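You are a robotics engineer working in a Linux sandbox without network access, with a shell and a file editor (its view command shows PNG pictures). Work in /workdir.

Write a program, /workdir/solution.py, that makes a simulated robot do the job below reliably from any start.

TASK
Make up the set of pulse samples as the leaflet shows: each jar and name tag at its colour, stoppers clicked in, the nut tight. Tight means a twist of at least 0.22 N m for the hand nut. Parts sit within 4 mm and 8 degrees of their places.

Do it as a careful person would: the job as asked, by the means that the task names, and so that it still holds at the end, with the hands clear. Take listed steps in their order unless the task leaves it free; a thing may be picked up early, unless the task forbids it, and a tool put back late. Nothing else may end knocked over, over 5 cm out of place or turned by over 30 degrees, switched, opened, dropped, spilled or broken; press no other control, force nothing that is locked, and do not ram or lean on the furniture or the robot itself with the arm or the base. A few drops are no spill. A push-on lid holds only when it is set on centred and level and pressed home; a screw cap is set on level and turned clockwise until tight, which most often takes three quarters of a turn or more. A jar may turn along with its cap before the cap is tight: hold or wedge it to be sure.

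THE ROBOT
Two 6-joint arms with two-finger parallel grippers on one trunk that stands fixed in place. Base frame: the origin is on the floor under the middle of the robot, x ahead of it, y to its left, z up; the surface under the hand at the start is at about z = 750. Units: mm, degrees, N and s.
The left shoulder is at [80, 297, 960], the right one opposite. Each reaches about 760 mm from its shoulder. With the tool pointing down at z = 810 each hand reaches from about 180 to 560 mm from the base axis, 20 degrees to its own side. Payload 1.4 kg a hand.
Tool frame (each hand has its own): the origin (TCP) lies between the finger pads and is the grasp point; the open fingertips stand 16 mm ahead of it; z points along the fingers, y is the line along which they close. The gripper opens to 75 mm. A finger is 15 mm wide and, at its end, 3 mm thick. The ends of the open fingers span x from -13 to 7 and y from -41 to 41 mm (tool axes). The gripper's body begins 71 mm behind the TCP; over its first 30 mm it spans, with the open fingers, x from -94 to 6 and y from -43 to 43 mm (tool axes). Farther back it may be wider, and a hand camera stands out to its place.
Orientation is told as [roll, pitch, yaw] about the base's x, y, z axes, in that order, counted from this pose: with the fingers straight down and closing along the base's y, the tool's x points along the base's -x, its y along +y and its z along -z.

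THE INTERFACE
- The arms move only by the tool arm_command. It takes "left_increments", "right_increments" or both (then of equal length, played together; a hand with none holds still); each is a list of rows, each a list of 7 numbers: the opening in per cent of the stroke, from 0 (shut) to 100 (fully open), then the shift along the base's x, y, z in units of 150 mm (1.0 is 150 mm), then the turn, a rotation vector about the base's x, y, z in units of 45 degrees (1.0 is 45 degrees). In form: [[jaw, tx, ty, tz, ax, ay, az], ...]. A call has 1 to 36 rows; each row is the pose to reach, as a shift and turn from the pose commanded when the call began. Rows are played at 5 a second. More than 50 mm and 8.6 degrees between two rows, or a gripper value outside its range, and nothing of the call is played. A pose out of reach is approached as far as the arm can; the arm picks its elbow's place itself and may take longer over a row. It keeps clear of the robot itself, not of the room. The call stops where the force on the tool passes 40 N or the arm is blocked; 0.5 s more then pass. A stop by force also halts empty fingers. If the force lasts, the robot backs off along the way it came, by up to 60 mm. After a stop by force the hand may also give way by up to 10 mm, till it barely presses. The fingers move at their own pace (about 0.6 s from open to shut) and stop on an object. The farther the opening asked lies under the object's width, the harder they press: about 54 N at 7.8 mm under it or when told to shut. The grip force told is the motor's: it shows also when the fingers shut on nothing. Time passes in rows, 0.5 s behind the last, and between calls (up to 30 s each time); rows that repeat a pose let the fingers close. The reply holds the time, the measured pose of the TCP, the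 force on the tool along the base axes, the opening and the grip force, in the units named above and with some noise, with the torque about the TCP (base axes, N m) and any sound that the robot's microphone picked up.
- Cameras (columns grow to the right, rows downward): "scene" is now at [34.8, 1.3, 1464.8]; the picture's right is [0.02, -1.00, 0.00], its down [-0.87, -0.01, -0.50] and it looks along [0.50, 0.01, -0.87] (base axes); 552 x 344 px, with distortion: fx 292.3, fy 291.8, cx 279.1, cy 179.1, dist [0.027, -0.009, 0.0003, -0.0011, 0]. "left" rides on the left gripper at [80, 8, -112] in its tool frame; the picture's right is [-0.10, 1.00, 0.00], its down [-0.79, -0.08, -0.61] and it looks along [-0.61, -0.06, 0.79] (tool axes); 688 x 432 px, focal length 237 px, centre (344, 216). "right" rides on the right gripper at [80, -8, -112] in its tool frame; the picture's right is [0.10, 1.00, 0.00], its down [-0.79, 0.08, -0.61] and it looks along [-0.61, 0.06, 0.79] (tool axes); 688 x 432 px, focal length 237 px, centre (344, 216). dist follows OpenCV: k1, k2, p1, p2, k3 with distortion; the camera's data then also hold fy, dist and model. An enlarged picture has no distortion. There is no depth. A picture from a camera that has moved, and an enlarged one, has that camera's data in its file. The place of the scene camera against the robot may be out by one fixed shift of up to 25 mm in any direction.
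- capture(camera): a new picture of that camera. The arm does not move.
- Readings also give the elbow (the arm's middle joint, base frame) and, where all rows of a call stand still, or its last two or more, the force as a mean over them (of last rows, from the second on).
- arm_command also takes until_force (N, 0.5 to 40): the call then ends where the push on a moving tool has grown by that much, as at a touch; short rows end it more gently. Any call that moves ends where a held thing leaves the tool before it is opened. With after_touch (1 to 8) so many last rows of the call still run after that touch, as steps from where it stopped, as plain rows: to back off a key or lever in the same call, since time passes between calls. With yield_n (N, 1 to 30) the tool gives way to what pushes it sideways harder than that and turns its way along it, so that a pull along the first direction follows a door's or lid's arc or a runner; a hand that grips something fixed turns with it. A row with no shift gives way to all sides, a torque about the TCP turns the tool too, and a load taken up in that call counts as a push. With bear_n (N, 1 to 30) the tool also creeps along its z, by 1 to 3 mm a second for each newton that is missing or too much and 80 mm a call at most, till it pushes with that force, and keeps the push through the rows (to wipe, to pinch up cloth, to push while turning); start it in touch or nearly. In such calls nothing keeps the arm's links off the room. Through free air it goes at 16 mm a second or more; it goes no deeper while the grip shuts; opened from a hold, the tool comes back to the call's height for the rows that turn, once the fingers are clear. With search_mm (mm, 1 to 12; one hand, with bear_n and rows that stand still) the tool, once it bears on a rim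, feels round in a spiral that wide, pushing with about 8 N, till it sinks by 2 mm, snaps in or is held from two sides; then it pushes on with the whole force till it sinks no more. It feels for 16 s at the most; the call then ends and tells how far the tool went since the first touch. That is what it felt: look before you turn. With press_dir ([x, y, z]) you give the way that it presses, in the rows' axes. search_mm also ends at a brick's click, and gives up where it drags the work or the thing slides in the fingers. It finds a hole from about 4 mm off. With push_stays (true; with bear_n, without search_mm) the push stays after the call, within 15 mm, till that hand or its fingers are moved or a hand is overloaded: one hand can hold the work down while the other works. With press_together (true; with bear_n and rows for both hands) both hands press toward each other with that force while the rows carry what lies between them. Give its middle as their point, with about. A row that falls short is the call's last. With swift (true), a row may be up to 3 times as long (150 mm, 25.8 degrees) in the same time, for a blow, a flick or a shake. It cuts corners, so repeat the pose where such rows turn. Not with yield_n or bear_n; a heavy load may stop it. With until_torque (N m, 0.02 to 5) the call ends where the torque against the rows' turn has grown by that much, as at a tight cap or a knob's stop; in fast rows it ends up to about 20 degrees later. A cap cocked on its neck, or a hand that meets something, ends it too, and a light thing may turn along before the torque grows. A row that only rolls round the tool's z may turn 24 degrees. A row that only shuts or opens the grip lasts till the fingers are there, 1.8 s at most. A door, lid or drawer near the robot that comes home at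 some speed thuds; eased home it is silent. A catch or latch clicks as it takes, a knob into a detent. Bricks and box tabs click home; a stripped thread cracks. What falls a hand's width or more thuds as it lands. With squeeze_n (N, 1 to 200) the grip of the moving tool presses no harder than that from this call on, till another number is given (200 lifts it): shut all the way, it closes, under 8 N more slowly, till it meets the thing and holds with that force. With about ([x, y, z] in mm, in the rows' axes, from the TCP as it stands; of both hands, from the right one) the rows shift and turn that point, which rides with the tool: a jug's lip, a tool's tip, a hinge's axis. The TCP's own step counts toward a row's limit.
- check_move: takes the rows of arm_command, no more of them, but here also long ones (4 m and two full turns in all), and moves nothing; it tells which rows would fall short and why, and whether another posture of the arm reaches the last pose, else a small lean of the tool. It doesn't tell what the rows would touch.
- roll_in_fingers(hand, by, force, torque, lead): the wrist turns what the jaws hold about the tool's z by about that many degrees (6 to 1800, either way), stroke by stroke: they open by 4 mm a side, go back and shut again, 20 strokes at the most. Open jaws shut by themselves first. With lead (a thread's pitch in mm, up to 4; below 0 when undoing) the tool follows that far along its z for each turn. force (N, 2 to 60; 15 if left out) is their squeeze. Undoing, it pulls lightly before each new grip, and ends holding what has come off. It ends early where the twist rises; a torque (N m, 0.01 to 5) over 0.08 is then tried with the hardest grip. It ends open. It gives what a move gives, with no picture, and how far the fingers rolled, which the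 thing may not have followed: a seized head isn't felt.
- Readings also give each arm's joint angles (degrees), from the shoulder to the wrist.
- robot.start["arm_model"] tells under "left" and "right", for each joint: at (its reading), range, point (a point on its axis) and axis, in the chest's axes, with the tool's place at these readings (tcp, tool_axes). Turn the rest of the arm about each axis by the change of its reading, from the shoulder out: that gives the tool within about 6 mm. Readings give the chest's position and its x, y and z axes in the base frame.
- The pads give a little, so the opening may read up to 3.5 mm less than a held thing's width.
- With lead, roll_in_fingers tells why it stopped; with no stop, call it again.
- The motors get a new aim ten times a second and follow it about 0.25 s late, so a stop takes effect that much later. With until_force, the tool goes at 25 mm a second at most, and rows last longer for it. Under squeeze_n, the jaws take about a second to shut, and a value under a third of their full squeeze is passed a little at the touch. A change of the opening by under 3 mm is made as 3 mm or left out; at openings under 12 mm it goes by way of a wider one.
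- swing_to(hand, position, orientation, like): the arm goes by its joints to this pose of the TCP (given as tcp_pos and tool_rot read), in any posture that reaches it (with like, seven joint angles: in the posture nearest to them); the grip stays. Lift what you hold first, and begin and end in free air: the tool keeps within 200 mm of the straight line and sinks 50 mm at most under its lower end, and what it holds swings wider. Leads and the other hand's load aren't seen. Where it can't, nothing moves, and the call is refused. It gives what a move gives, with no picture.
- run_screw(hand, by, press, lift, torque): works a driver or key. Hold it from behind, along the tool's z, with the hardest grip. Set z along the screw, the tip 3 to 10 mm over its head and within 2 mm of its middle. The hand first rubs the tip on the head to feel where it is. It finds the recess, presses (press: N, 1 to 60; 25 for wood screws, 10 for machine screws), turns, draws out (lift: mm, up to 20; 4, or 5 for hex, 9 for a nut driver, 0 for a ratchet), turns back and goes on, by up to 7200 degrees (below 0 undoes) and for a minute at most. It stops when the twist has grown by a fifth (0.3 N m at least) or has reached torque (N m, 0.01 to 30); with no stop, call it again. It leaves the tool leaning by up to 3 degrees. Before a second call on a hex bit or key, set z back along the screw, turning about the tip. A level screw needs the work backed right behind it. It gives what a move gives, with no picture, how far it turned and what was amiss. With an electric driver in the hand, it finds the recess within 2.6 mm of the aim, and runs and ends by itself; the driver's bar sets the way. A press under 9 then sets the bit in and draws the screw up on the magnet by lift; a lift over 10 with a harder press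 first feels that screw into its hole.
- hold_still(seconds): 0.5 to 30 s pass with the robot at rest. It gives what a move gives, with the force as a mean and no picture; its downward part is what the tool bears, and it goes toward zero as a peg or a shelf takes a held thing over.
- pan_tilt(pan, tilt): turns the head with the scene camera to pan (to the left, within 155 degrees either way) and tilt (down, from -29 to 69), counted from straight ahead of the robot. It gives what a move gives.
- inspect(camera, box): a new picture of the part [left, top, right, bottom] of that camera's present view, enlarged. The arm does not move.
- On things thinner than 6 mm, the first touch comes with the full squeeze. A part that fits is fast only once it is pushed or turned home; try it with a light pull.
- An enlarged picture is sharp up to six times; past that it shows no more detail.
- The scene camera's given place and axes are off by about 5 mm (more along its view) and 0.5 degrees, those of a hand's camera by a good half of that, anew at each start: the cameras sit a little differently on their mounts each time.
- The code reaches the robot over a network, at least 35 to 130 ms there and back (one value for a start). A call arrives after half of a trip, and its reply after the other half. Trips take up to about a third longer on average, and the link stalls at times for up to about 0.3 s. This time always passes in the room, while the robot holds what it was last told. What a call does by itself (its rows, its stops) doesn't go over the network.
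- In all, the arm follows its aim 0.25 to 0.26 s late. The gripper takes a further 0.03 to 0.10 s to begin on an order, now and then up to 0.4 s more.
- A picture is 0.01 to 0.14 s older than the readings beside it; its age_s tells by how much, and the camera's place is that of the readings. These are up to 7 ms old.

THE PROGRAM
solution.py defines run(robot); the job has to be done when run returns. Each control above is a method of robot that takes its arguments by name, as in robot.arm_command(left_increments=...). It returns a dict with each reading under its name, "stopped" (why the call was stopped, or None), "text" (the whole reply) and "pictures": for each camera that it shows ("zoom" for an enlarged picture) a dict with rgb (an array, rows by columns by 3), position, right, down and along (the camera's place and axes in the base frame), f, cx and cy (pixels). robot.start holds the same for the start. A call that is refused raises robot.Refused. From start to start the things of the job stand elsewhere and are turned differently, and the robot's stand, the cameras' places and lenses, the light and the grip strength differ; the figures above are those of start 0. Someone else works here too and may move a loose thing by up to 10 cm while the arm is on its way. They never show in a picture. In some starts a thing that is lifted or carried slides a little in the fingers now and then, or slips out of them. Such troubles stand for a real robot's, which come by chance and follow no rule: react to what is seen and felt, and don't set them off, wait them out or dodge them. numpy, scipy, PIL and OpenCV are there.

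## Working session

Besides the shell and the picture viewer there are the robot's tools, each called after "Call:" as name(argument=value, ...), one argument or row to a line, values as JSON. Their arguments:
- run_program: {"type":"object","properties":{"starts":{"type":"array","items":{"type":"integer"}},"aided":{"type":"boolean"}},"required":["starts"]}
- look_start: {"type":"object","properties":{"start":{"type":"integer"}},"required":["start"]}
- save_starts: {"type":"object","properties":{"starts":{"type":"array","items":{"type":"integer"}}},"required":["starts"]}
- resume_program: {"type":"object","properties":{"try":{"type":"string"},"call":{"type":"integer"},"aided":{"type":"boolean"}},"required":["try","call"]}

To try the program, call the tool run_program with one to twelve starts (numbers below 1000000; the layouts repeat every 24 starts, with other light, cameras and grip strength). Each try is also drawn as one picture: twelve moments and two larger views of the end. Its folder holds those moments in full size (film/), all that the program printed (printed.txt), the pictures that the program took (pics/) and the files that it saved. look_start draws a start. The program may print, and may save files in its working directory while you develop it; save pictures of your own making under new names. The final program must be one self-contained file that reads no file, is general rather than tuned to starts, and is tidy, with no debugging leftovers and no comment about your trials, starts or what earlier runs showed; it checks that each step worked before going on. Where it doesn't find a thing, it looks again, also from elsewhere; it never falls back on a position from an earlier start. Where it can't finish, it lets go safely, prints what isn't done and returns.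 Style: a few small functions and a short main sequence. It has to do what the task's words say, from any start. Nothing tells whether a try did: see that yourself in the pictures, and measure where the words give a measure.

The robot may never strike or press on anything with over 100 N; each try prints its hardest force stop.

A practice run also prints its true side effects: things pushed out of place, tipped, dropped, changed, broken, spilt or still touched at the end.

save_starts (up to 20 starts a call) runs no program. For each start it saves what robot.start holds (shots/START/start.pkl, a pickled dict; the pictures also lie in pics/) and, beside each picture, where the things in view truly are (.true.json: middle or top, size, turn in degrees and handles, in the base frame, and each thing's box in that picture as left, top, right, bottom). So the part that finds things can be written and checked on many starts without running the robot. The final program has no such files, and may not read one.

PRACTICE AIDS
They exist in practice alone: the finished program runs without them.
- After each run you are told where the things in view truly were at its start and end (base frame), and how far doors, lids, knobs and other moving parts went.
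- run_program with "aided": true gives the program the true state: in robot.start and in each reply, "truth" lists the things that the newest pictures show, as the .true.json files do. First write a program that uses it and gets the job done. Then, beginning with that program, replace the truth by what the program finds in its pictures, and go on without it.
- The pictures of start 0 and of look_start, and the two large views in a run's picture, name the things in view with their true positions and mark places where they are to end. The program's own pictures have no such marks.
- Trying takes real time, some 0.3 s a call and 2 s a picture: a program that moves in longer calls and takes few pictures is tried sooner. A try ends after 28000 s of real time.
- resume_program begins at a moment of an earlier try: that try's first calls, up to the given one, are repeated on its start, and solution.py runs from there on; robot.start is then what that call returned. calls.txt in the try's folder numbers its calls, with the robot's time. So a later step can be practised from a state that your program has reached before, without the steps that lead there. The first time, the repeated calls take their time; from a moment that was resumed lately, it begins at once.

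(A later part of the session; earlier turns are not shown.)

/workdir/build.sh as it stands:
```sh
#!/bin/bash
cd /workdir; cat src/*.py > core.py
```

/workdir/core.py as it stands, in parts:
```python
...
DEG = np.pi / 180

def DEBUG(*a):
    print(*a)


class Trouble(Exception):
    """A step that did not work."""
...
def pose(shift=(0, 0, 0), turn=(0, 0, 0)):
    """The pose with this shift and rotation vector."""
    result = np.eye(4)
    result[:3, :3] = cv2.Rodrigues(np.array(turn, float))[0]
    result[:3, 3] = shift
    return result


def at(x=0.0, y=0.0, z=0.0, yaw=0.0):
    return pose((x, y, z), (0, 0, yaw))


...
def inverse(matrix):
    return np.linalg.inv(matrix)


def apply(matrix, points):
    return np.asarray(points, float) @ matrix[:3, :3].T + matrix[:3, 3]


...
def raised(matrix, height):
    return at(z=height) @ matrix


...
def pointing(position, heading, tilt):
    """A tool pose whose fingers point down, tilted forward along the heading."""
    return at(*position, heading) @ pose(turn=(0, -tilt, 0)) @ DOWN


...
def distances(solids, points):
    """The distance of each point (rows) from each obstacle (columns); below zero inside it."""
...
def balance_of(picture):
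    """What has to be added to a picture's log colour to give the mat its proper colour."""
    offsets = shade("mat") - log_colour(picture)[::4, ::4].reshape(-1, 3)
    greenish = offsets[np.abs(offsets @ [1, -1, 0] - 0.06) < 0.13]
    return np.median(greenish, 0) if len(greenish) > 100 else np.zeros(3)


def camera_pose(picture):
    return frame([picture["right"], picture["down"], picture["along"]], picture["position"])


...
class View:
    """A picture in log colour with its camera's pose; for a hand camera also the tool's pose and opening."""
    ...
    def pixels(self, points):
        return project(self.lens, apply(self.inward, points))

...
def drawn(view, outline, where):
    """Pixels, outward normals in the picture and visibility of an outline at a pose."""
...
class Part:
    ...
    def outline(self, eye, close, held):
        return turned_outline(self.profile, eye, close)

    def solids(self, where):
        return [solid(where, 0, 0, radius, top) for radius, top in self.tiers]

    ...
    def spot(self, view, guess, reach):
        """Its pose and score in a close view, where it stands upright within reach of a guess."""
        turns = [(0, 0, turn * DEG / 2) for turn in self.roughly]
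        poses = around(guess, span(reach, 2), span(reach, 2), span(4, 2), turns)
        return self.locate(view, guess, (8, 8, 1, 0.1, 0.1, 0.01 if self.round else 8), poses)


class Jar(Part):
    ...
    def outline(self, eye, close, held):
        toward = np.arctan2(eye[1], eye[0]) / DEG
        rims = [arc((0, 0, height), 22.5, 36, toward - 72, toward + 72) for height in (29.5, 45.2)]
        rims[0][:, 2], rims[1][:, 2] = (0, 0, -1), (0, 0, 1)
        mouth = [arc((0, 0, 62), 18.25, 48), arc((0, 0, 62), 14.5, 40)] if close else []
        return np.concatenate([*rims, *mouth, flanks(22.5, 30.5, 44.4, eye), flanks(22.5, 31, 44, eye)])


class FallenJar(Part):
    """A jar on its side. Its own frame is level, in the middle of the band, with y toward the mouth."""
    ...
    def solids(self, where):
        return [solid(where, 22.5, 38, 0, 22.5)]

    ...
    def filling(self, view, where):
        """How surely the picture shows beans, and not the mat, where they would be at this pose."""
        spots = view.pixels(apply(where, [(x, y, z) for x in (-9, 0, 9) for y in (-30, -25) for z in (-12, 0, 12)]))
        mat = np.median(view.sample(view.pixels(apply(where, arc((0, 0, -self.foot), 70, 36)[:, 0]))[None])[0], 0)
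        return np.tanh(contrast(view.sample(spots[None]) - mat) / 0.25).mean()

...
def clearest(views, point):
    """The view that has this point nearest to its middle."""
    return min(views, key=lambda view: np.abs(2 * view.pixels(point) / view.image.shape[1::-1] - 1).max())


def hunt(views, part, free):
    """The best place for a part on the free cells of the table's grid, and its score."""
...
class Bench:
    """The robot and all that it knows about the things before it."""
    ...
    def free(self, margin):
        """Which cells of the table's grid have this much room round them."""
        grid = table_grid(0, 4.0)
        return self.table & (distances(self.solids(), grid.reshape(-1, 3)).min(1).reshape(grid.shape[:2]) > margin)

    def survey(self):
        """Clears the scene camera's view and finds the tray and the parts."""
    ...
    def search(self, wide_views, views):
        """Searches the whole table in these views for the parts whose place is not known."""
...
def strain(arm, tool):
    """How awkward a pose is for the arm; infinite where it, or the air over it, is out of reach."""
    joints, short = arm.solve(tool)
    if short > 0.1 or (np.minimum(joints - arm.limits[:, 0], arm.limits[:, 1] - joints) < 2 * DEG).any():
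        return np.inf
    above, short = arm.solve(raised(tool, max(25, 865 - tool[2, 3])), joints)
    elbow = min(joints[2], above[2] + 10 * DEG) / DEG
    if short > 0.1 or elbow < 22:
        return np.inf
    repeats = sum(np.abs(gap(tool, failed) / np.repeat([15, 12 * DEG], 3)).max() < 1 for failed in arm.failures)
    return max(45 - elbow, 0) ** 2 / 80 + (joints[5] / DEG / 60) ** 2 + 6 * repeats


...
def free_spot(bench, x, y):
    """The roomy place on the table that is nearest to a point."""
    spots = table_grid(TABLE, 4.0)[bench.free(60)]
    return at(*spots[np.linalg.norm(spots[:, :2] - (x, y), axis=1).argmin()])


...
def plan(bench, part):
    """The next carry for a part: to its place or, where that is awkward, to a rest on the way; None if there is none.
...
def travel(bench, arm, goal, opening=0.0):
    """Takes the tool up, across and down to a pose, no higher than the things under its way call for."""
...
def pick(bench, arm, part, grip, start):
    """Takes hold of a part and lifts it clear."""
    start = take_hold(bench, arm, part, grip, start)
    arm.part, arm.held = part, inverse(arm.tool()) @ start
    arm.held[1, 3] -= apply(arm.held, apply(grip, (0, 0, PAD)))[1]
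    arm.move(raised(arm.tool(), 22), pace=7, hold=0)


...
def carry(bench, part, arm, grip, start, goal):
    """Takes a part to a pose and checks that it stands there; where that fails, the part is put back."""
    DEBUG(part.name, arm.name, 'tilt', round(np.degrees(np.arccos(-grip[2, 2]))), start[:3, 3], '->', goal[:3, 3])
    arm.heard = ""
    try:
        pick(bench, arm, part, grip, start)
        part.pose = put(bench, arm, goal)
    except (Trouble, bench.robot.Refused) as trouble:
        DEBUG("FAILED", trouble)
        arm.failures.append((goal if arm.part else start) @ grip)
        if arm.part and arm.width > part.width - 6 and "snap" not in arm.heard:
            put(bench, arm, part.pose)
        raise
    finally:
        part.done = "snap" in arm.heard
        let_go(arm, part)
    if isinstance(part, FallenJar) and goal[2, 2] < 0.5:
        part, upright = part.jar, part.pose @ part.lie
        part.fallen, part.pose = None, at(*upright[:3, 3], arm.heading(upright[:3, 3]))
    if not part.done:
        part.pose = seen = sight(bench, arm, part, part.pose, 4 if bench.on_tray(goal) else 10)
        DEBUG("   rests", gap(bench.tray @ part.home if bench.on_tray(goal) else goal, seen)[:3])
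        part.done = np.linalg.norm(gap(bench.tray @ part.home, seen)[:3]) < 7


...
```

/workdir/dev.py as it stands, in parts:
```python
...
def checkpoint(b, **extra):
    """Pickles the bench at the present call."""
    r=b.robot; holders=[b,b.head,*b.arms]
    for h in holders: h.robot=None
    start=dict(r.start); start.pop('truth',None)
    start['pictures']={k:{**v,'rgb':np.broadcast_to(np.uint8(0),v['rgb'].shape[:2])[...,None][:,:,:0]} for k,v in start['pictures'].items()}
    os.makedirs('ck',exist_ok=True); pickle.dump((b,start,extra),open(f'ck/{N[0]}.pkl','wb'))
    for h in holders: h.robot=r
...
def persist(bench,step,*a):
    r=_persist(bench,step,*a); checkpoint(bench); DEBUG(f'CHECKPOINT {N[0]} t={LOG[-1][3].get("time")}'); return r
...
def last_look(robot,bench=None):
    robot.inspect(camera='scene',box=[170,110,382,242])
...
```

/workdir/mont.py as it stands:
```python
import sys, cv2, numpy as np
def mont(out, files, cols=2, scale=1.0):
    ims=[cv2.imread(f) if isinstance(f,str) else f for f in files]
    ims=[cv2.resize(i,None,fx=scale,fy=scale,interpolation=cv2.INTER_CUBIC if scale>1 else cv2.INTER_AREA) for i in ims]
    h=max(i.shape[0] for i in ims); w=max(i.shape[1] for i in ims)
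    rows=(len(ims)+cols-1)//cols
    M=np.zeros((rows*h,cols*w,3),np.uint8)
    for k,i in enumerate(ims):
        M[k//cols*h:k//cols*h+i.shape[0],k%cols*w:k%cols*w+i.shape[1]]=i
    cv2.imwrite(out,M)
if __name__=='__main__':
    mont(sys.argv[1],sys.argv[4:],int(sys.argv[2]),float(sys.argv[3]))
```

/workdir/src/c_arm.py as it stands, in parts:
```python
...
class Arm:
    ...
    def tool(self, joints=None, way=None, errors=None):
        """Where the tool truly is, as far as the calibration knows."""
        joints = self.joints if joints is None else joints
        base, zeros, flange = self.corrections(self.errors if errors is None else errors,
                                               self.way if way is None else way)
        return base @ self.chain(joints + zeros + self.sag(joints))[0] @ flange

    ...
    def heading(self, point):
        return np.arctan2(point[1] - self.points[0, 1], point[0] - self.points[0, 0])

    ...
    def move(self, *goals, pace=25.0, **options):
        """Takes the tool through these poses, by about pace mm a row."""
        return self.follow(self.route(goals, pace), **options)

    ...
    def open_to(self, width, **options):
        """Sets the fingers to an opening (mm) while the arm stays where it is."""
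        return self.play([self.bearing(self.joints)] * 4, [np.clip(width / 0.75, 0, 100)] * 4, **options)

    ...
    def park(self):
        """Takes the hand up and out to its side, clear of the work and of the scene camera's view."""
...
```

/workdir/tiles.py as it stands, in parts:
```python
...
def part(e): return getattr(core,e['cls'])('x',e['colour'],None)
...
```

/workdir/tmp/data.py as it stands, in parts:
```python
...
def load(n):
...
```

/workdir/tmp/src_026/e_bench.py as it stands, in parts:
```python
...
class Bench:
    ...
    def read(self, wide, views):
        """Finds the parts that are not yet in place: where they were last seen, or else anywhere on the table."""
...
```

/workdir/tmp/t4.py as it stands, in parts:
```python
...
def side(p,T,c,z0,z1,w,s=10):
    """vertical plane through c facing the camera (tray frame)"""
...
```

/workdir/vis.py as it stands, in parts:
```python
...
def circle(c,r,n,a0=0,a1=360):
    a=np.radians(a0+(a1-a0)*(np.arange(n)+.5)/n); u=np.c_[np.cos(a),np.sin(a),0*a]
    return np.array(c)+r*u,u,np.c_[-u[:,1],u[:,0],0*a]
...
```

```bash
cd /workdir && cat > final.py <<'EOF'
"""Builds the self-contained solution from src/ (drops the DEBUG lines)."""
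import glob,re,sys
text="\n\n\n".join(open(f).read().strip("\n") for f in sorted(glob.glob('src/*.py')))+"\n"
text=text.replace('def DEBUG(*a):\n    print(*a)\n\n\n','')
text="".join(l for l in text.splitlines(True) if not l.strip().startswith('DEBUG('))
text=text.replace(" as trouble:\n        arm.failures",":\n        arm.failures")
assert 'DEBUG' not in text
open(sys.argv[1],'w').write(text)
compile(text,'s','exec')
print(len(text.splitlines()),'lines; longest',max(map(len,text.splitlines())))
EOF
./build.sh; python3 final.py tmp/final_test.py; cat tmp/plantest.py; cat tmp/data.py
```

```text
1576 lines; longest 123
from data import *
import time
for n in map(int,sys.argv[1:]):
    b=state(n); t0=time.time(); out=[]
    L,R=b.arms
    far=lambda a,w: np.hypot(*(w[:2,3]-a.points[0,:2]))
    ps=sorted([p.pose for p in b.stoppers],key=lambda w:far(R,w))
    for p,w in zip(b.stoppers[::-1],ps): p.pose=w
    for p in sorted(b.jars,key=lambda p:far(L,p.pose))+b.stoppers[::-1]+b.tags+[b.bar,b.nut]:
        s=p.name[0] if not isinstance(p,Stopper) else 's'
        for k in range(3):
            try: arm,grip,st,goal=plan(b,p)
            except TypeError: s+='!FAIL'; p.pose=b.tray@p.home; break
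            pts=gripper_points(p.width+2*p.play); sol=b.solids(p)
            cl=[]
            for w in (st,goal):
                d=distances(sol,apply(w@grip,pts)).min(0); d=np.sort(d)
                cl.append(d[int(w is goal and p is b.nut)])
            tilt=np.degrees(np.arccos(-grip[2,2]))
            s+=f' {arm.name[0].upper()}{tilt:.0f}'+(f'({cl[0]:.0f},{cl[1]:.0f})' if min(cl)<4 else '')
            if p is b.bar: s+=f' lean{np.degrees(np.arcsin(abs(grip[2,1]))):.0f} y{(grip@at(z=PAD))[1,3]:.0f} tab{apply(st@grip,pts)[:,2].min()-TABLE:.1f}'
            p.pose=goal
            if np.linalg.norm(gap(goal,b.tray@p.home)[:3])<1: break
        out.append(s)
    print(n,'|'.join(out),f'{time.time()-t0:.0f}s',flush=True)
import sys,glob,pickle,cv2,numpy as np
sys.path.insert(0,'/workdir')
from core import *
from mont import mont
np.set_printoptions(precision=2,suppress=True,linewidth=200)
def load(n):
    f=glob.glob(f'/workdir/runs/01[01]_start{n}/survey.pkl')[0]
    tray,views,truth=pickle.load(open(f,'rb'))
    things={}
    for t in truth:
        if not t: continue
        for th in (t['things'] if isinstance(t,dict) else t):
            things[(th['name'],tuple(th['centre']))]=th
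    return tray,[View(l,c,balance_of(views[0][0])) for l,c in views],list(things.values())
class Fake:
    def __init__(s,n=0): s.start=pickle.load(open(f'/workdir/shots/{n}/start.pkl','rb'))
def overlay(view,part,where,held=False,size=260,mm=50,text=''):
    im=view.lens['rgb'][...,::-1].copy()
    c=view.pixels(apply(where,(0,0,part.height/2))); s=view.scale(where[:3,3]); k=size/(2*mm*s)
    M=np.array([[k,0,size/2-k*c[0]],[0,k,size/2-k*c[1]]]); out=cv2.warpAffine(im,M,(size,size),flags=cv2.INTER_CUBIC)
    px,n,seen=drawn(view,part.outline(apply(inverse(where),view.eye),held),where)
    for p,ok in zip(px*k+M[:,2],seen): cv2.circle(out,tuple(int(round(x*8)) for x in p),6,(255,0,255) if ok else (255,255,0),-1,cv2.LINE_AA,3)
    cv2.putText(out,text,(2,12),0,0.42,(255,255,255),1,cv2.LINE_AA)
    return out
def bench_of(n):
    tray,views,th=load(n); b=Bench(Fake(n%24)); b.tray=tray; b.read(views[0],views[1:]); return b,views,th
import core
_tt=core.table_top
def _t2(v):
    g=table_grid(0,4.0); return _tt(v)&~((g[...,0]<270)&(g[...,1]<-580))
core.table_top=_t2
def state(n):
    st=pickle.load(open('/workdir/tmp/state%s.pkl'%('a' if n<36 else 'b'),'rb'))[0][n]
    b=Bench(Fake(n%24)); b.tray,b.table,b.fixtures=st[:3]
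    for p,w in zip(b.parts,st[3]): p.pose=w
    return b
def replay(run,n,name='left'):
    """(call, commanded joints, measured joints, wrench, reply) for each arm_command of an arm"""
    LOG,FITS=pickle.load(open(f'/workdir/runs/{run}/log.pkl','rb'))
    a=Arm(Fake(n%24),name); a.robot=None
    import json
    cmd=a.chain(a.aim)[0]; out=[]
    for k,f,kw,rep in LOG:
        if f=='swing_to' and kw['hand']==name: cmd=from_angles(kw['position'],kw['orientation']); a.note(rep)
        if f=='arm_command' and name+'_increments' in kw:
            cmd=moved(cmd,np.array(kw[name+'_increments'][-1][1:])*np.repeat([150,45*DEG],3)); a.note(rep)
            qc=a.unchain(cmd,a.joints)[0]
            out.append((k,qc,a.joints.copy(),np.r_[rep[name+'_force'],rep[name+'_wrist_torque']],a.chain(a.joints)[1],rep,kw))
            if rep['stopped']: cmd=a.chain(a.joints)[0]
    return out,FITS
def view_of(f):
    lens=dict(f['lens'],rgb=cv2.imdecode(f['png'],1)); return View(lens,f['camera'],f['balance'],f['tool'],f['opening'])
```

```bash
cd /workdir/tmp && (timeout 550 python3 plantest.py $(seq 24 35) > pt_a.txt 2>&1 & timeout 550 python3 plantest.py $(seq 36 47) > pt_b.txt 2>&1; wait); cat pt_a.txt pt_b.txt; ls ../runs/028_start123 ../runs/028_start123/pics | head -150 | tr '\n' ' '
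```

```text
24 r L15|o L30|w L20|g L15|b L15|y L35 L15|s R15|s R15|s R15|s R25|s R15 L15|s R30 L15|b L15|r R15 L15|g L20(6,3)|y L20(6,3)|w R20|o R15|k L24 lean14 y149 tab4.2|h L44 L15 19s
25 r L15|w L15|o L25|b L15|g L15|y L30 L15|s R15|s R15|s R15|s R30|s R20 L15|s R35 L15|b L15|r R20 L15|g L20(6,3)|y L20(6,3)|w L25|o R25|k L24 lean14 y149 tab4.2|h L35 L15 18s
26 w L20|r L15|g L15|y L15|b L15|o L30|s R15|s R15|s R15|s R20|s R15 L15|s R15 L15|b L15|r R15 L15|g L20(6,3)|y L20(6,3)|w R20|o R15|k L17 lean14 y149 tab4.9|h L15 11s
27 r L15|o L15 R15|w L25|g L15|b L15|y L25|s R15|s R15|s R15|s R20|s R35|s R40 L15|b L25|r R15 L20|g L20(6,3)|y L20(6,3)|w R20|o R15|k R36 lean20 y-149 tab1.4|h L15 16s
28 r L15|w L15|b L15|o L15|g L15|y L30|s R15|s R15|s R20|s R15 L15|s R15 L15|s R25 L15|b L15|r R15 L15|g L20(6,3)|y L20(6,3)|w L20|o R25|k L24 lean14 y0 tab4.4|h L40 L15 17s
29 r L10|o L15 R15|w L25|g L15|b L15|y L20|s R15|s R15|s R15|s R15|s R25|s R30 L15|b L20|r R20|g L20(6,3)|y L20(6,3)|w R20|o R15|k L24 lean14 y149 tab4.2|h L15 11s
30 r L15|w L25|o L15 R15|g L15|b L15|y L35 L15|s R15|s R15|s R15|s R20|s R35|s R52 L15|b L20|r R30|g L20(6,3)|y L20(6,3)|w R20|o R15|k R33 lean14 y-149 tab3.7|h L40 R15 20s
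31 o L15 R15|r L15|w L15 R15|g L15|y L15 R15|b L15|s R15|s R15|s R15|s R15|s R20|s R44 L15|b R30|r R15|g L20(6,3)|y L25|w R15|o R15|k R24 lean14 y-149 tab4.0|h L20 16s
32 w L15|r L15|b L15|o L25|g L15|y L20|s R15|s R15|s R15|s R25|s R30 L15|s R44 L15|b L15|r R15 L15|g L20(6,3)|y L20(6,3)|w R25|o R15|k R17 lean14 y-149 tab4.9|h L25 L15 16s
33 w L30|r L15|b L15|o L15 R15|g L15|y L20|s R15|s R15|s R15|s R15|s R25|s R20 L15|b L20|r R20|g L20(6,3)|y L20(6,3)|w R20|o R15|k L33 lean14 y149 tab3.5|h L15 12s
34 r L15|w L20|g L15|o L15 R15|b L15|y L30|s R15|s R15|s R15|s R25|s R30 L15|s R35 L15|b L15|r R15 L15|g L20(6,3)|y L20(6,3)|w R25|o R20|k L20 lean17 y149 tab3.5|h L15 16s
35 r L15|w L15|o L15|g L15|b L15|y L20|s R15|s R15|s R20|s R15 L15|s R15 L15|s R25 L15|b L15|r R20 L15|g L20(6,3)|y L20(6,3)|w L20|o R30|k L33 lean14 y149 tab3.7|h L25 L15 14s
36 o L15 R15|w R20|r L15|y L15 R15|g L15|b L15|s R0|s R15|s R15|s R15|s R15|s R30|b R25|r R15|g L25|y L30|w R15|o R15|k R17 lean14 y-149 tab5.2|h L52 R15 16s
37 r L15|o L15 R15|w L15 R15|y L15 R15|g L15|b L15|s R15|s R15|s R15|s R15|s R15|s R44 L15|b L25|r R15|g L20(6,3)|y L25|w R15|o R15|k R14 lean14 y0 tab5.8|h L30 R15 18s
38 w L15 R15|o L15 R15|r L15|b L15|g L15|y L25|s R15|s R15|s R15|s R15|s R25|s R20 L15|b L25|r R25|g L20(6,3)|y L20(6,3)|w R20|o R15|k L24 lean14 y149 tab4.1|h L25 R15 17s
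39 r L15|w L15|b L15|o L15|y L25|g L25|s R15|s L15|s R25|s R15 L15|s R15 L15|s R20 L15|b L10|r R25 L15|g L20(6,3)|y L20(6,3)|w L20|o L25|k L24 lean14 y0 tab4.4|h L15 11s
40 w L25|r L15|o L15 R15|g L15|y L15|b L25|s R15|s R15|s R15|s R20|s R30|s R30 L15|b L20|r R30|g L20(6,3)|y L20(6,3)|w R20|o R15|k L17 lean14 y149 tab5.0|h L15 13s
41 r L15|w L30|o L15 R15|y L20|g L15|b L15|s R15|s R15|s R15|s R20|s R25|s R44 L15|b L25|r R20|g L20(6,3)|y L20(6,3)|w R15|o R15|k R34 lean17 y-149 tab2.5|h L25 R15 16s
42 o L15 R15|r L10|g L15|w L30|b L15|y L20|s R15|s R15|s R15|s R15|s R25|s R25 L15|b L10|r R20|g L20(6,3)|y L20(6,3)|w R15|o R15|k L17 lean14 y149 tab5.0|h L15 11s
43 r L15|w L25|o L15 R15|b L15|g L15|y L15|s R15|s R15|s R15|s R20|s R25 L15|s R48 L15|b L20|r R15 L20|g L20(6,3)|y L20(6,3)|w R20|o R15|k L24 lean14 y149 tab4.2|h L35 L15 16s
44 r L15|o L15 R15|g L15|w L30|b L15|y L20|s R15|s R15|s R15|s R15|s R25|s R48 L15|b L20|r R20|g L20(6,3)|y L20(6,3)|w R15|o R15|k R33 lean14 y-149 tab3.8|h L20 15s
45 r L15|g L15|o L15 R15|w L15 R15|b L15|y L25|s R15|s R15|s R15|s R15|s R20|s R44 L15|b R20|r R15|g L20(6,3)|y L20(6,3)|w R15|o R15|k R24 lean14 y0 tab4.0|h L15 13s
46 r L15|o L25|w L15|g L15|y L15|b L20|s R15|s R15|s R15|s R25|s R15 L15|s R52 L15|b L15|r R15 L15|g L20(6,3)|y L20(6,3)|w R20|o R15|k L24 lean14 y149 tab4.1|h L35 L15 13s
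47 r L15|w L20|o L15 R15|g L15|b L15|y L15|s R15|s R15|s R15|s R20|s R30|s R15 L15|b L20|r R30|g L20(6,3)|y L20(6,3)|w R15|o R15|k L17 lean14 y149 tab4.9|h L35 L15 13s
../runs/028_start123: calls.txt ck film film.png fits0.png log.pkl log.txt pics printed.txt solution.py  ../runs/028_start123/pics: 000_left.json 000_left.png 000_right.json 000_right.png 000_scene.json 000_scene.png 003_scene.json 003_scene.png 004_zoom.json 004_zoom.png 005_scene.json 005_scene.png 006_zoom.json 006_zoom.png 007_zoom.json 007_zoom.png 008_zoom.json 008_zoom.png 009_zoom.json 009_zoom.png 010_zoom.json 010_zoom.png 011_zoom.json 011_zoom.png 015_zoom.json 015_zoom.png 017_left.json 017_left.png 020_left.json 020_left.png 022_left.json 022_left.png 025_left.json 025_left.png 028_left.json 028_left.png 030_left.json 030_left.png 033_left.json 033_left.png 035_left.json 035_left.png 041_zoom.json 041_zoom.png 044_right.json 044_right.png 046_right.json 046_right.png 049_right.json 049_right.png 051_right.json 051_right.png 054_right.json 054_right.png 056_right.json 056_right.png 059_right.json 059_right.png 061_right.json 061_right.png 065_scene.json 065_scene.png 066_zoom.json 066_zoom.png 067_scene.json 067_scene.png 068_zoom.json 068_zoom.png 069_zoom.json 069_zoom.png 070_zoom.json 070_zoom.png 071_zoom.json 071_zoom.png 072_zoom.json 072_zoom.png 073_zoom.json 073_zoom.png 077_zoom.json 077_zoom.png 081_zoom.json 081_zoom.png 086_zoom.json 086_zoom.png 096_zoom.json 096_zoom.png 099_zoom.json 099_zoom.png 101_zoom.json 101_zoom.png 110_scene.json 110_scene.png 111_zoom.json 111_zoom.png 112_scene.json 112_scene.png 113_zoom.json 113_zoom.png 114_zoom.json 114_zoom.png 115_zoom.json 115_zoom.png 116_zoom.json 116_zoom.png 117_zoom.json 117_zoom.png 118_zoom.json 118_zoom.png 120_left.json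 120_left.png 122_left.json 122_left.png 124_left.json 124_left.png 128_right.json 128_right.png 130_right.json 130_right.png 132_right.json 132_right.png 137_zoom.json 137_zoom.png 139_zoom.json 139_zoom.png 145_zoom.json 145_zoom.png 152_zoom.json 152_zoom.png 154_left.json 154_left.png 156_left.json 156_left.png 158_left.json 158_left.png 161_right.json 161_right.png 164_right.json 
```

```bash
cd /workdir && cat runs/028_start123/log.txt | cut -c1-160 | head -90; cat runs/028_start123/printed.txt | tail -40 | cut -c1-300; cat runs/028_start123/pics/113_zoom.json
```

```text
   search keeper bar 0.74 [655.32  -2.74 763.38]
   search green name tag 0.9 [553.63 109.66 754.02]
   search orange name tag 0.97 [ 543.28 -143.99  754.04]
   search red name tag 0.99 [ 541.06 -210.37  754.01]
   search yellow name tag 0.96 [547.84 175.16 754.01]
   search black name tag 0.76 [558.8   44.47 754.01]
   search white name tag 0.89 [545.4  -77.94 754.02]
   search stopper of the black jar 0.97 [ 525.49 -488.15  749.97]
   search stopper of the red jar 0.96 [ 399.51 -445.82  749.95]
   search stopper of the green jar 0.95 [ 482.7  -354.65  749.96]
   search stopper of the yellow jar 0.95 [ 400.27 -261.85  749.96]
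   search stopper of the white jar 0.92 [ 635.78 -477.13  749.95]
   search stopper of the orange jar 0.89 [ 677.33 -346.99  749.95]
   search green jar 0.67 [487.4  317.5  750.02]
   search orange jar 0.66 [311.62 400.4  750.01]
   search red jar 0.63 [303.75 232.36 750.02]
   search yellow jar 0.68 [622.83 415.53 750.02]
   search black jar 0.56 [513.17 391.43 750.03]
   search white jar 0.55 [399.88 390.11 750.01]
   search hand nut 0.85 [585.6  252.68 750.03]
CHECKPOINT 62 t=None
red jar left tilt 15 [303.77 232.36 750.03] -> [464.9  122.04 757.51]
   [65] see red jar: 0.95 d[-0.86 -0.03  1.71] r[-0.06  0.07  0.  ]
      trim 0 [2.72 0.5 ] -0.8 0.03
      trim 1 [ 0.14 -0.38] -0.3 -0.20
   [68] see red jar: 0.93 d[ 0.09  0.76 -0.49] r[0.01 0.04 0.  ]
   at grip [-1.13 -0.02 -0.13]
   [72] held red jar: 0.87 d[0.33 0.28 0.53] r[ 0.14  0.   -0.  ]
   tray [ 0.   -0.58 -0.1   0.12  0.16 -0.1 ] 310
   hover error [ 0.34 -1.16 -1.37] [ 0.12  0.28 -0.06]
      trim 0 [ 0.52 -1.07] 9.2 -0.04
      trim 1 [-0.66 -1.31] 11.0 -0.29
      trim 2 [0.51 0.07] 10.5 -0.04
   sunk [-0.8   0.94 -2.48] [-0.25 -0.52]
   rocked [-1.32  1.58 -4.15] [-0.47 -0.86]
   lowered [0.33 0.79 0.74]
   [80] see red jar: 0.88 d[-0.39  1.81  2.23] r[-0.06 -0.06 -0.  ]
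   rests [0.38 1.81 2.23]
CHECKPOINT 80 t=None
orange jar left tilt 30 [311.6  400.41 750.02] -> [ 459.88 -175.91  757.51]
   [82] see orange jar: 0.82 d[-1.09  0.89  1.97] r[ 0.11 -0.1  -0.  ]
      trim 0 [0.93 1.03] -0.2 0.03
   [84] see orange jar: 0.93 d[-0.25  0.08 -0.77] r[ 0.08 -0.07 -0.  ]
   at grip [-0.76 -1.7   0.25]
   [87] arm_command stopped=stopped in row 5 (left hand): the held thing left the tool; the commanded pose is now the measured one []
FAILED a move of the left arm fell short: stopped in row 5 (left hand): the held thing left the tool; the commanded pose is now the measured one
SETBACK a move of the left arm fell short: stopped in row 5 (left hand): the held thing left the tool; the commanded pose is now the measured one
   search orange jar 0.2 [322.93 337.97 750.  ]
   search orange jar 0.25 [322.43 336.79 750.01]
   search orange jar 0.22 [324.   370.37 750.01]
white jar left tilt 20 [399.87 390.1  750.03] -> [ 461.01 -109.91  757.51]
   [117] see white jar: 0.95 d[-0.83  0.57  1.94] r[0.12 0.11 0.  ]
      trim 0 [1.44 0.36] 2.1 -0.24
   [119] see white jar: 0.91 d[-0.6  -0.05 -0.6 ] r[0.05 0.1  0.  ]
   at grip [-0.15 -0.35  2.57]
   [124] held white jar: 0.83 d[0.74 0.19 0.78] r[-0.1   0.05 -0.  ]
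   tray [ 0.13 -0.87  0.38  0.02  0.17  0.02] 202
   hover error [-0.95  0.05 -3.41] [ 0.38  0.31 -0.06]
      trim 0 [-0.53 -0.11] 11.3 -0.05
   sunk [ 0.94  1.11 -3.29] [-1.73 -0.32]
   lowered [ 0.35 -0.17  2.34]
   rocked [ 0.46 -0.48  1.09]
   [130] see white jar: 0.88 d[0.25 2.34 2.01] r[-0.    0.06  0.  ]
   rests [1.85 1.46 2.01]
CHECKPOINT 130 t=None
   search orange jar 0.25 [324.05 336.16 749.99]
   search orange jar 0.24 [324.68 370.6  750.02]
green jar left tilt 15 [487.31 317.44 750.06] -> [463.79  56.06 757.51]
   [147] see green jar: 0.94 d[-0.02  2.06  1.29] r[ 0.13  0.09 -0.  ]
      trim 0 [0.08 0.77] 2.9 -0.04
   [150] see green jar: 0.90 d[-0.28 -0.92 -0.88] r[-0.02  0.08 -0.  ]
   at grip [ 0.84 -0.06  3.27]
   [153] arm_command stopped=stopped in row 6 (left hand): the held thing left the tool; the commanded pose is now the measured one []
FAILED a move of the left arm fell short: stopped in row 6 (left hand): the held thing left the tool; the commanded pose is now the measured one
SETBACK a move of the left arm fell short: stopped in row 6 (left hand): the held thing left the tool; the commanded pose is now the measured one
   search green jar 0.22 [419.4  278.   749.99]
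   search orange jar 0.21 [322.85 337.83 750.  ]
   search green jar 0.26 [395.09 287.33 750.  ]
   search orange jar 0.25 [322.57 336.31 750.01]
   search green jar 0.26 [444.56 294.3  749.99]
   search orange jar 0.23 [322.27 370.95 750.02]
black jar left tilt 15 [512.39 391.84 750.15] -> [465.99 187.93 757.52]
   [183] see black jar: 0.96 d[0.06 0.81 1.64] r[0.13 0.03 0.  ]
      trim 0 [1.06 0.35] 3.9 -0.00
   [186] see black jar: 0.93 d[ 0.04  0.23 -0.92] r[ 0.06  0.04 -0.  ]
   at grip [ 0.19 -0.58  4.37]
   [190] held black jar: 0.60 d[1.26 0.25 0.65] r[0.2  0.06 0.  ]
   [190] held black jar: 0.84 d[0.91 0.26 1.28] r[ 0.08 -0.11 -0.  ]
   tray [-0.33 -0.01  0.04  0.22  0.06 -0.06] 184
   hover error [ 0.37 -1.19  0.94] [ 0.21  0.04 -0.35]
Setback: a move of the left arm fell short: stopped in row 5 (left hand): the held thing left the tool; the commanded pose is now the measured one
Setback: a move of the left arm fell short: stopped in row 6 (left hand): the held thing left the tool; the commanded pose is now the measured one
Setback: not found or not in reach: green jar, orange jar
Setback: not found or not in reach: green jar, orange jar
Setback: not found or not in reach: green jar, orange jar
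Setback: not found or not in reach: green jar, orange jar
Setback: not found or not in reach: green jar, orange jar
Setback: not found or not in reach: green jar, orange jar
Not done: green jar, orange jar, stopper of the black jar, stopper of the red jar, stopper of the green jar, stopper of the yellow jar, stopper of the white jar, stopper of the orange jar, black name tag, red name tag, green name tag, yellow name tag, white name tag, orange name tag, keeper bar, han
real 616s calls 364
{"position": [34.5, -2.2, 1464.5], "right": [-0.0277, -0.9996, 0.0], "down": [-0.8678, 0.0241, -0.4964], "along": [0.4962, -0.0138, -0.8681], "f": 656.4, "cx": 661.0, "cy": 76.6, "age_s": 0.036}
```

View /workdir/runs/028_start123/pics/113_zoom.png

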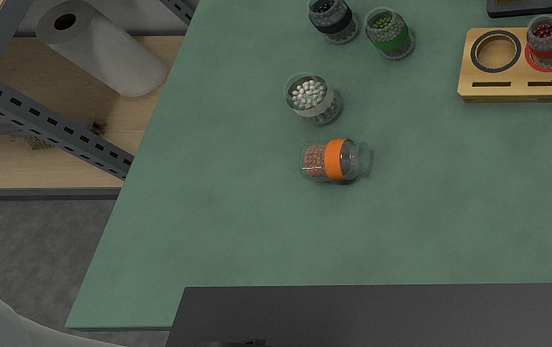

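```bash
cd /workdir/tmp && cat > fall1.py <<'EOF'
from data import *
import json,time
def pic(run,name):
    d=json.load(open(f'/workdir/runs/{run}/pics/{name}.json')); d['rgb']=cv2.imread(f'/workdir/runs/{run}/pics/{name}.png')[...,::-1].copy(); return d
run='028_start123'
b,start,_=pickle.load(open(f'/workdir/runs/{run}/ck/80.pkl','rb'))
for p in b.parts: p.fallen=None
for a in b.arms: a.failures=[]
H=b.head
bal=balance_of(pic(run,'112_scene'))
mk=lambda n:(lambda p:View(p,H.shift@camera_pose(p)@H.twist,bal))(pic(run,n))
wide=mk('112_scene'); views=[mk(f'{k}_zoom') for k in range(113,119)]
o=b.jars[5]; o.pose=None
t=time.time(); b.search([wide],views); print(time.time()-t)
f=o.fallen
print(f.pose, f.filling(clearest(views,f.pose[:3,3]),f.pose), f.filling(clearest(views,f.pose[:3,3]),f.pose@at(yaw=np.pi)))
v=clearest(views,f.pose[:3,3])
im=v.lens['rgb'][...,::-1].copy(); k=5
c=v.pixels(f.pose[:3,3]); M=np.array([[k,0,250-k*c[0]],[0,k,250-k*c[1]]]); out=cv2.warpAffine(im,M,(500,500),flags=cv2.INTER_CUBIC)
px,n,seen=drawn(v,f.outline(apply(inverse(f.pose),v.eye),False,False),f.pose)
for p in px*k+M[:,2]: cv2.circle(out,tuple(int(x) for x in p),1,(255,0,255),-1)
cv2.imwrite('fall1.png',out)
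t=time.time(); way=plan(b,f); print(time.time()-t); print(way[0].name,way[1],way[2],way[3],sep='\n')
# false positives for the standing jars
for j in b.jars[:5]:
    if j.done: continue
    keep=j.pose; j.pose=None
    fj=FallenJar(j); t=time.time(); print(j.name,hunt(views,j,b.free(j.room))[1],hunt(views,fj,b.free(fj.room))[1],time.time()-t); j.pose=keep
EOF
python3 fall1.py
```

```text
   search orange jar 0.2 [322.93 337.97 750.  ]
   search fallen orange jar 0.87 (array([327.09, 345.61, 772.48]), np.float64(-178.37657841582225))
0.48345375061035156
[[ -1.     0.03   0.   327.09]
 [ -0.03  -1.    -0.   345.61]
 [  0.    -0.     1.   772.48]
 [  0.     0.     0.     1.  ]] 0.9990113 0.85510856
0.31033802032470703
left
[[-0.   -1.   -0.    0.  ]
 [-0.87  0.   -0.5   5.  ]
 [ 0.5   0.   -0.87  6.66]
 [ 0.    0.    0.    1.  ]]
[[ -1.     0.03   0.   327.09]
 [ -0.03  -1.    -0.   345.61]
 [  0.    -0.     1.   772.48]
 [  0.     0.     0.     1.  ]]
[[  0.6   0.   -0.8 466. ]
 [ -0.8   0.   -0.6 460. ]
 [  0.    1.    0.  787.4]
 [  0.    0.    0.    1. ]]
black jar 0.5671619 0.47188488 4.652759075164795
green jar 0.6724036 0.24376176 0.5060679912567139
yellow jar 0.68825823 0.28502923 0.42952823638916016
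white jar 0.54200125 0.4398699 4.076418399810791
```

View /workdir/tmp/fall1.png

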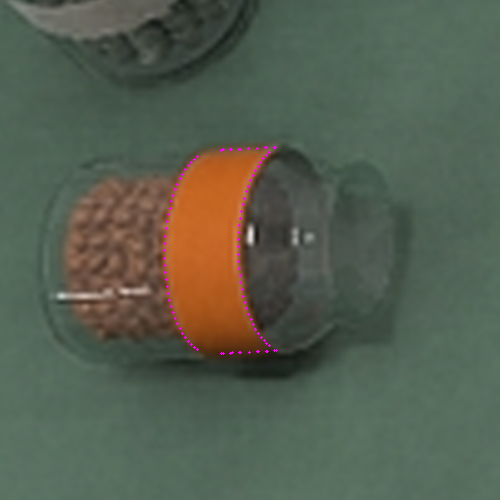

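View /workdir/runs/028_start123/film.png

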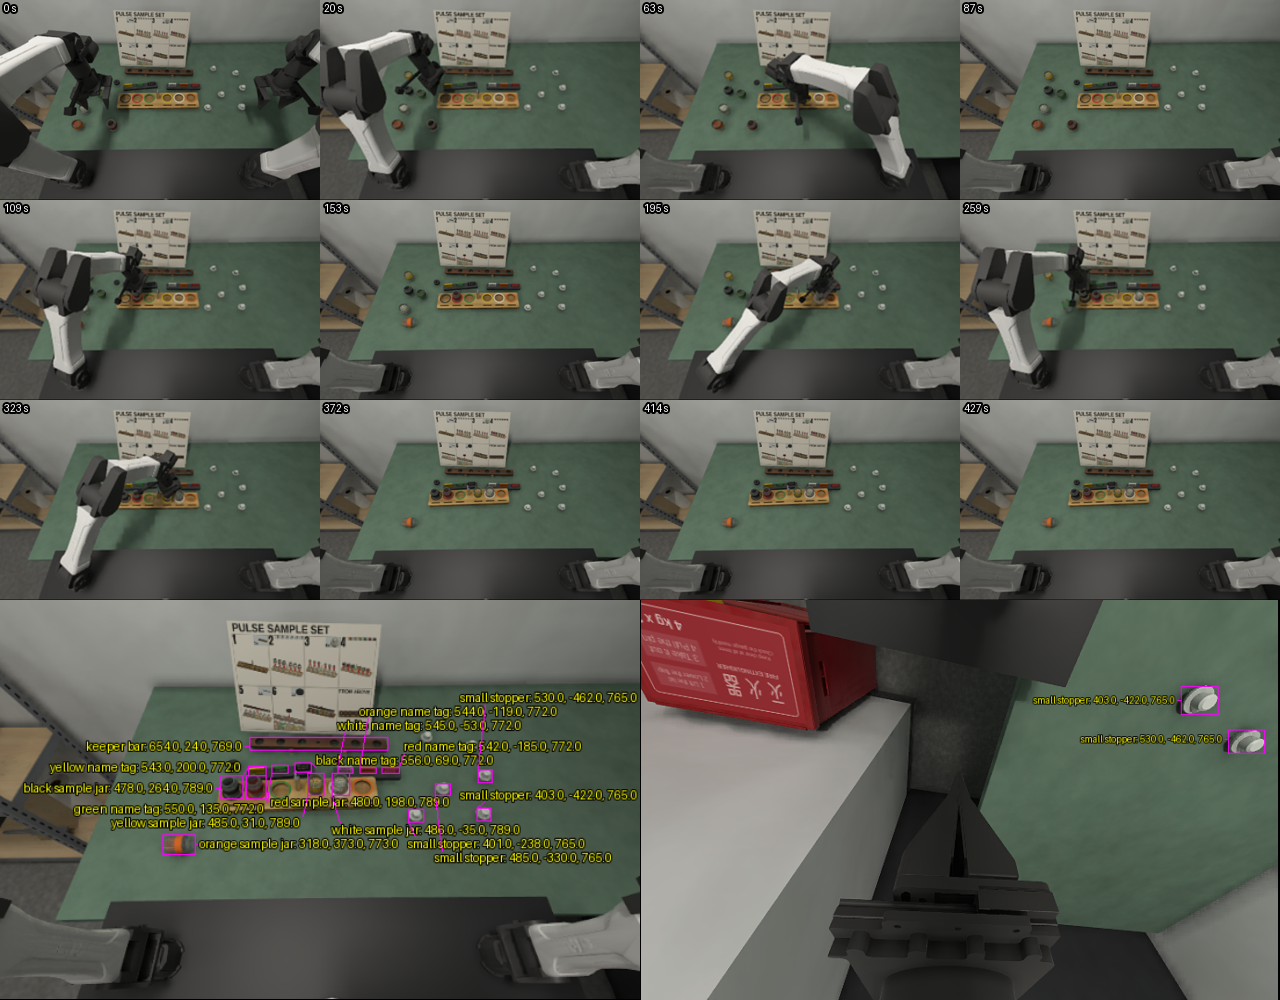

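```bash
cd /workdir && cat >> dev.py <<'EOF'

def topple(b,part,turn=55,yaw=0,height=22):
    """Practice: drops a part tilted, so that it ends on its side."""
    arm,grip,start,_=plan(b,part)
    pick(b,arm,part,grip,start)
    t=arm.tool(); spot=free_spot(b,min(start[0,3],470),start[1,3])
    if distances(b.solids(part),start[None,:3,3]*[1,1,0]).min()>60: spot=start
    h=arm.heading(spot[:3,3])+yaw*DEG
    tilt=np.arccos(-t[2,2])
    up=pointing(spot[:3,3]+(0,0,part.waist+height),h,tilt)
    travel(b,arm,up)
    arm.move(pointing(spot[:3,3]+(0,0,part.waist+height),h,tilt+turn*DEG*(1 if tilt<18*DEG else -1)),pace=15)
    arm.part,arm.held=None,np.eye(4); arm.open_to(75); arm.move(raised(arm.tool(),90),pace=15); arm.jaw=0
    part.pose=None
def lay(names,upto=1):
    @guarded
    def run(robot):
        b=Bench(robot); core.persist(b,prepare)
        for k,n in enumerate(names):
            p=[p for p in b.parts if p.name.startswith(n)][0]
            try: topple(b,p,yaw=(0,30,-30)[k%3])
            except Trouble as e: DEBUG('topple',e)
            b.survey()
        checkpoint(b); DEBUG('LAID',N[0])
        try:
            for parts in (b.jars,b.stoppers,b.tags)[:upto]:
                todo=[p for p in parts if any(p.name.startswith(n) for n in names)] if upto==1 else parts
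                while not all(p.done for p in todo): core.persist(b,fit_next,todo)
        except Trouble as e: print('gave up',e)
        for a in b.arms: a.park()
        last_look(robot)
    return run
EOF
cat > solution.py <<'EOF'
import sys; sys.path.insert(0,'/workdir')
from dev import lay
run=lay(['white jar','black jar','green jar'])
EOF
```

```text
(no output)
```

Call:
run_program(
  starts=[26,39],
)

```text
start 26: the program ran to its end; ended at 295 s after 226 calls; force stops 0; side effects: none; picture: runs/029_start26/film.png
truly, at the start (base frame, mm): black sample jar middle [486.0, 386.0, 781.0], turned -95.0 degrees; black name tag middle [545.0, 86.0, 772.0], turned -90.0 degrees; red sample jar middle [344.0, 157.0, 781.0], turned -127.0 degrees; red name tag middle [559.0, -167.0, 772.0], turned -84.0 degrees; green sample jar middle [408.0, 316.0, 781.0], turned -152.0 degrees; green name tag middle [545.0, 152.0, 772.0], turned -90.0 degrees; yellow sample jar middle [415.0, 392.0, 781.0], turned 156.0 degrees; yellow name tag middle [545.0, 218.0, 772.0], turned -90.0 degrees; white sample jar middle [312.0, 387.0, 781.0], turned 34.0 degrees; white name tag middle [546.0, -35.0, 772.0], turned -84.0 degrees; orange sample jar middle [514.0, 455.0, 781.0], turned -160.0 degrees; orange name tag middle [552.0, -101.0, 772.0], turned -84.0 degrees; keeper bar middle [629.0, 19.0, 769.0], turned -88.0 degrees; small stopper middle [360.0, -326.0, 765.0], turned 166.0 degrees; small stopper middle [314.0, -449.0, 765.0], turned 53.0 degrees; small stopper middle [385.0, -248.0, 765.0], turned 76.0 degrees
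truly, at the end (base frame, mm): black sample jar middle [556.0, 366.0, 773.0], turned -51.0 degrees; black name tag middle [545.0, 86.0, 772.0], turned -90.0 degrees; red sample jar middle [344.0, 157.0, 781.0], turned -127.0 degrees; red name tag middle [559.0, -167.0, 772.0], turned -84.0 degrees; green sample jar middle [460.0, 79.0, 789.0], turned 135.0 degrees; green name tag middle [545.0, 152.0, 772.0], turned -90.0 degrees; yellow sample jar middle [416.0, 387.0, 781.0], turned 156.0 degrees; yellow name tag middle [545.0, 218.0, 772.0], turned -90.0 degrees; white sample jar middle [332.0, 393.0, 773.0], turned -68.0 degrees; white name tag middle [546.0, -35.0, 772.0], turned -84.0 degrees; orange sample jar middle [514.0, 455.0, 781.0], turned -160.0 degrees; orange name tag middle [552.0, -101.0, 772.0], turned -84.0 degrees; keeper bar middle [629.0, 19.0, 769.0], turned -88.0 degrees; small stopper middle [360.0, -326.0, 765.0], turned 166.0 degrees; small stopper middle [314.0, -449.0, 765.0], turned 53.0 degrees; small stopper middle [385.0, -248.0, 765.0], turned 76.0 degrees
Setback: the white jar is not where it was
Setback: the white jar is not where it was
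Setback: the white jar is not where it was
Setback: the white jar is not where it was
Setback: the white jar is not where it was
Setback: the white jar is not where it was
gave up too many setbacks
real 477s calls 226

start 39: the program ran to its end; ended at 536 s after 280 calls; force stops 1, the hardest at 40 N; side effects: none; picture: runs/029_start39/film.png
truly, at the start (base frame, mm): black sample jar middle [461.0, 537.0, 781.0], turned -68.0 degrees; black name tag middle [533.0, 173.0, 772.0], turned -91.0 degrees; red sample jar middle [320.0, 439.0, 781.0], turned 31.0 degrees; red name tag middle [556.0, -60.0, 772.0], turned -92.0 degrees; green sample jar middle [607.0, 413.0, 781.0], turned 155.0 degrees; green name tag middle [534.0, 239.0, 772.0], turned -91.0 degrees; yellow sample jar middle [541.0, 576.0, 781.0], turned 10.0 degrees; yellow name tag middle [535.0, 305.0, 772.0], turned -91.0 degrees; white sample jar middle [261.0, 533.0, 781.0], turned 112.0 degrees; white name tag middle [560.0, 72.0, 772.0], turned -92.0 degrees; orange sample jar middle [357.0, 661.0, 781.0], turned 157.0 degrees; orange name tag middle [558.0, 6.0, 772.0], turned -92.0 degrees; keeper bar middle [619.0, 130.0, 769.0], turned -90.0 degrees; small stopper middle [349.0, -118.0, 765.0], turned -33.0 degrees; small stopper middle [288.0, -275.0, 765.0], turned -147.0 degrees; small stopper middle [416.0, -223.0, 765.0], turned -91.0 degrees
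truly, at the end (base frame, mm): black sample jar middle [460.0, 312.0, 789.0], turned -64.0 degrees; black name tag middle [533.0, 173.0, 772.0], turned -91.0 degrees; red sample jar middle [320.0, 439.0, 781.0], turned 31.0 degrees; red name tag middle [556.0, -60.0, 772.0], turned -92.0 degrees; green sample jar middle [460.0, 181.0, 789.0], turned -146.0 degrees; green name tag middle [534.0, 239.0, 772.0], turned -91.0 degrees; yellow sample jar middle [541.0, 576.0, 781.0], turned 10.0 degrees; yellow name tag middle [535.0, 305.0, 772.0], turned -91.0 degrees; white sample jar middle [459.0, 14.0, 789.0], turned 9.0 degrees; white name tag middle [560.0, 72.0, 772.0], turned -92.0 degrees; orange sample jar middle [357.0, 661.0, 781.0], turned 157.0 degrees; orange name tag middle [558.0, 6.0, 772.0], turned -92.0 degrees; keeper bar middle [619.0, 130.0, 769.0], turned -90.0 degrees; small stopper middle [349.0, -118.0, 765.0], turned -33.0 degrees; small stopper middle [288.0, -275.0, 765.0], turned -147.0 degrees; small stopper middle [416.0, -223.0, 765.0], turned -91.0 degrees
Setback: a move of the left arm fell short: stopped in row 10 (left hand): the force on the tool passed its limit at 40 N (the readings are from after the stop); the commanded pose is now the measured one
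real 842s calls 280
```

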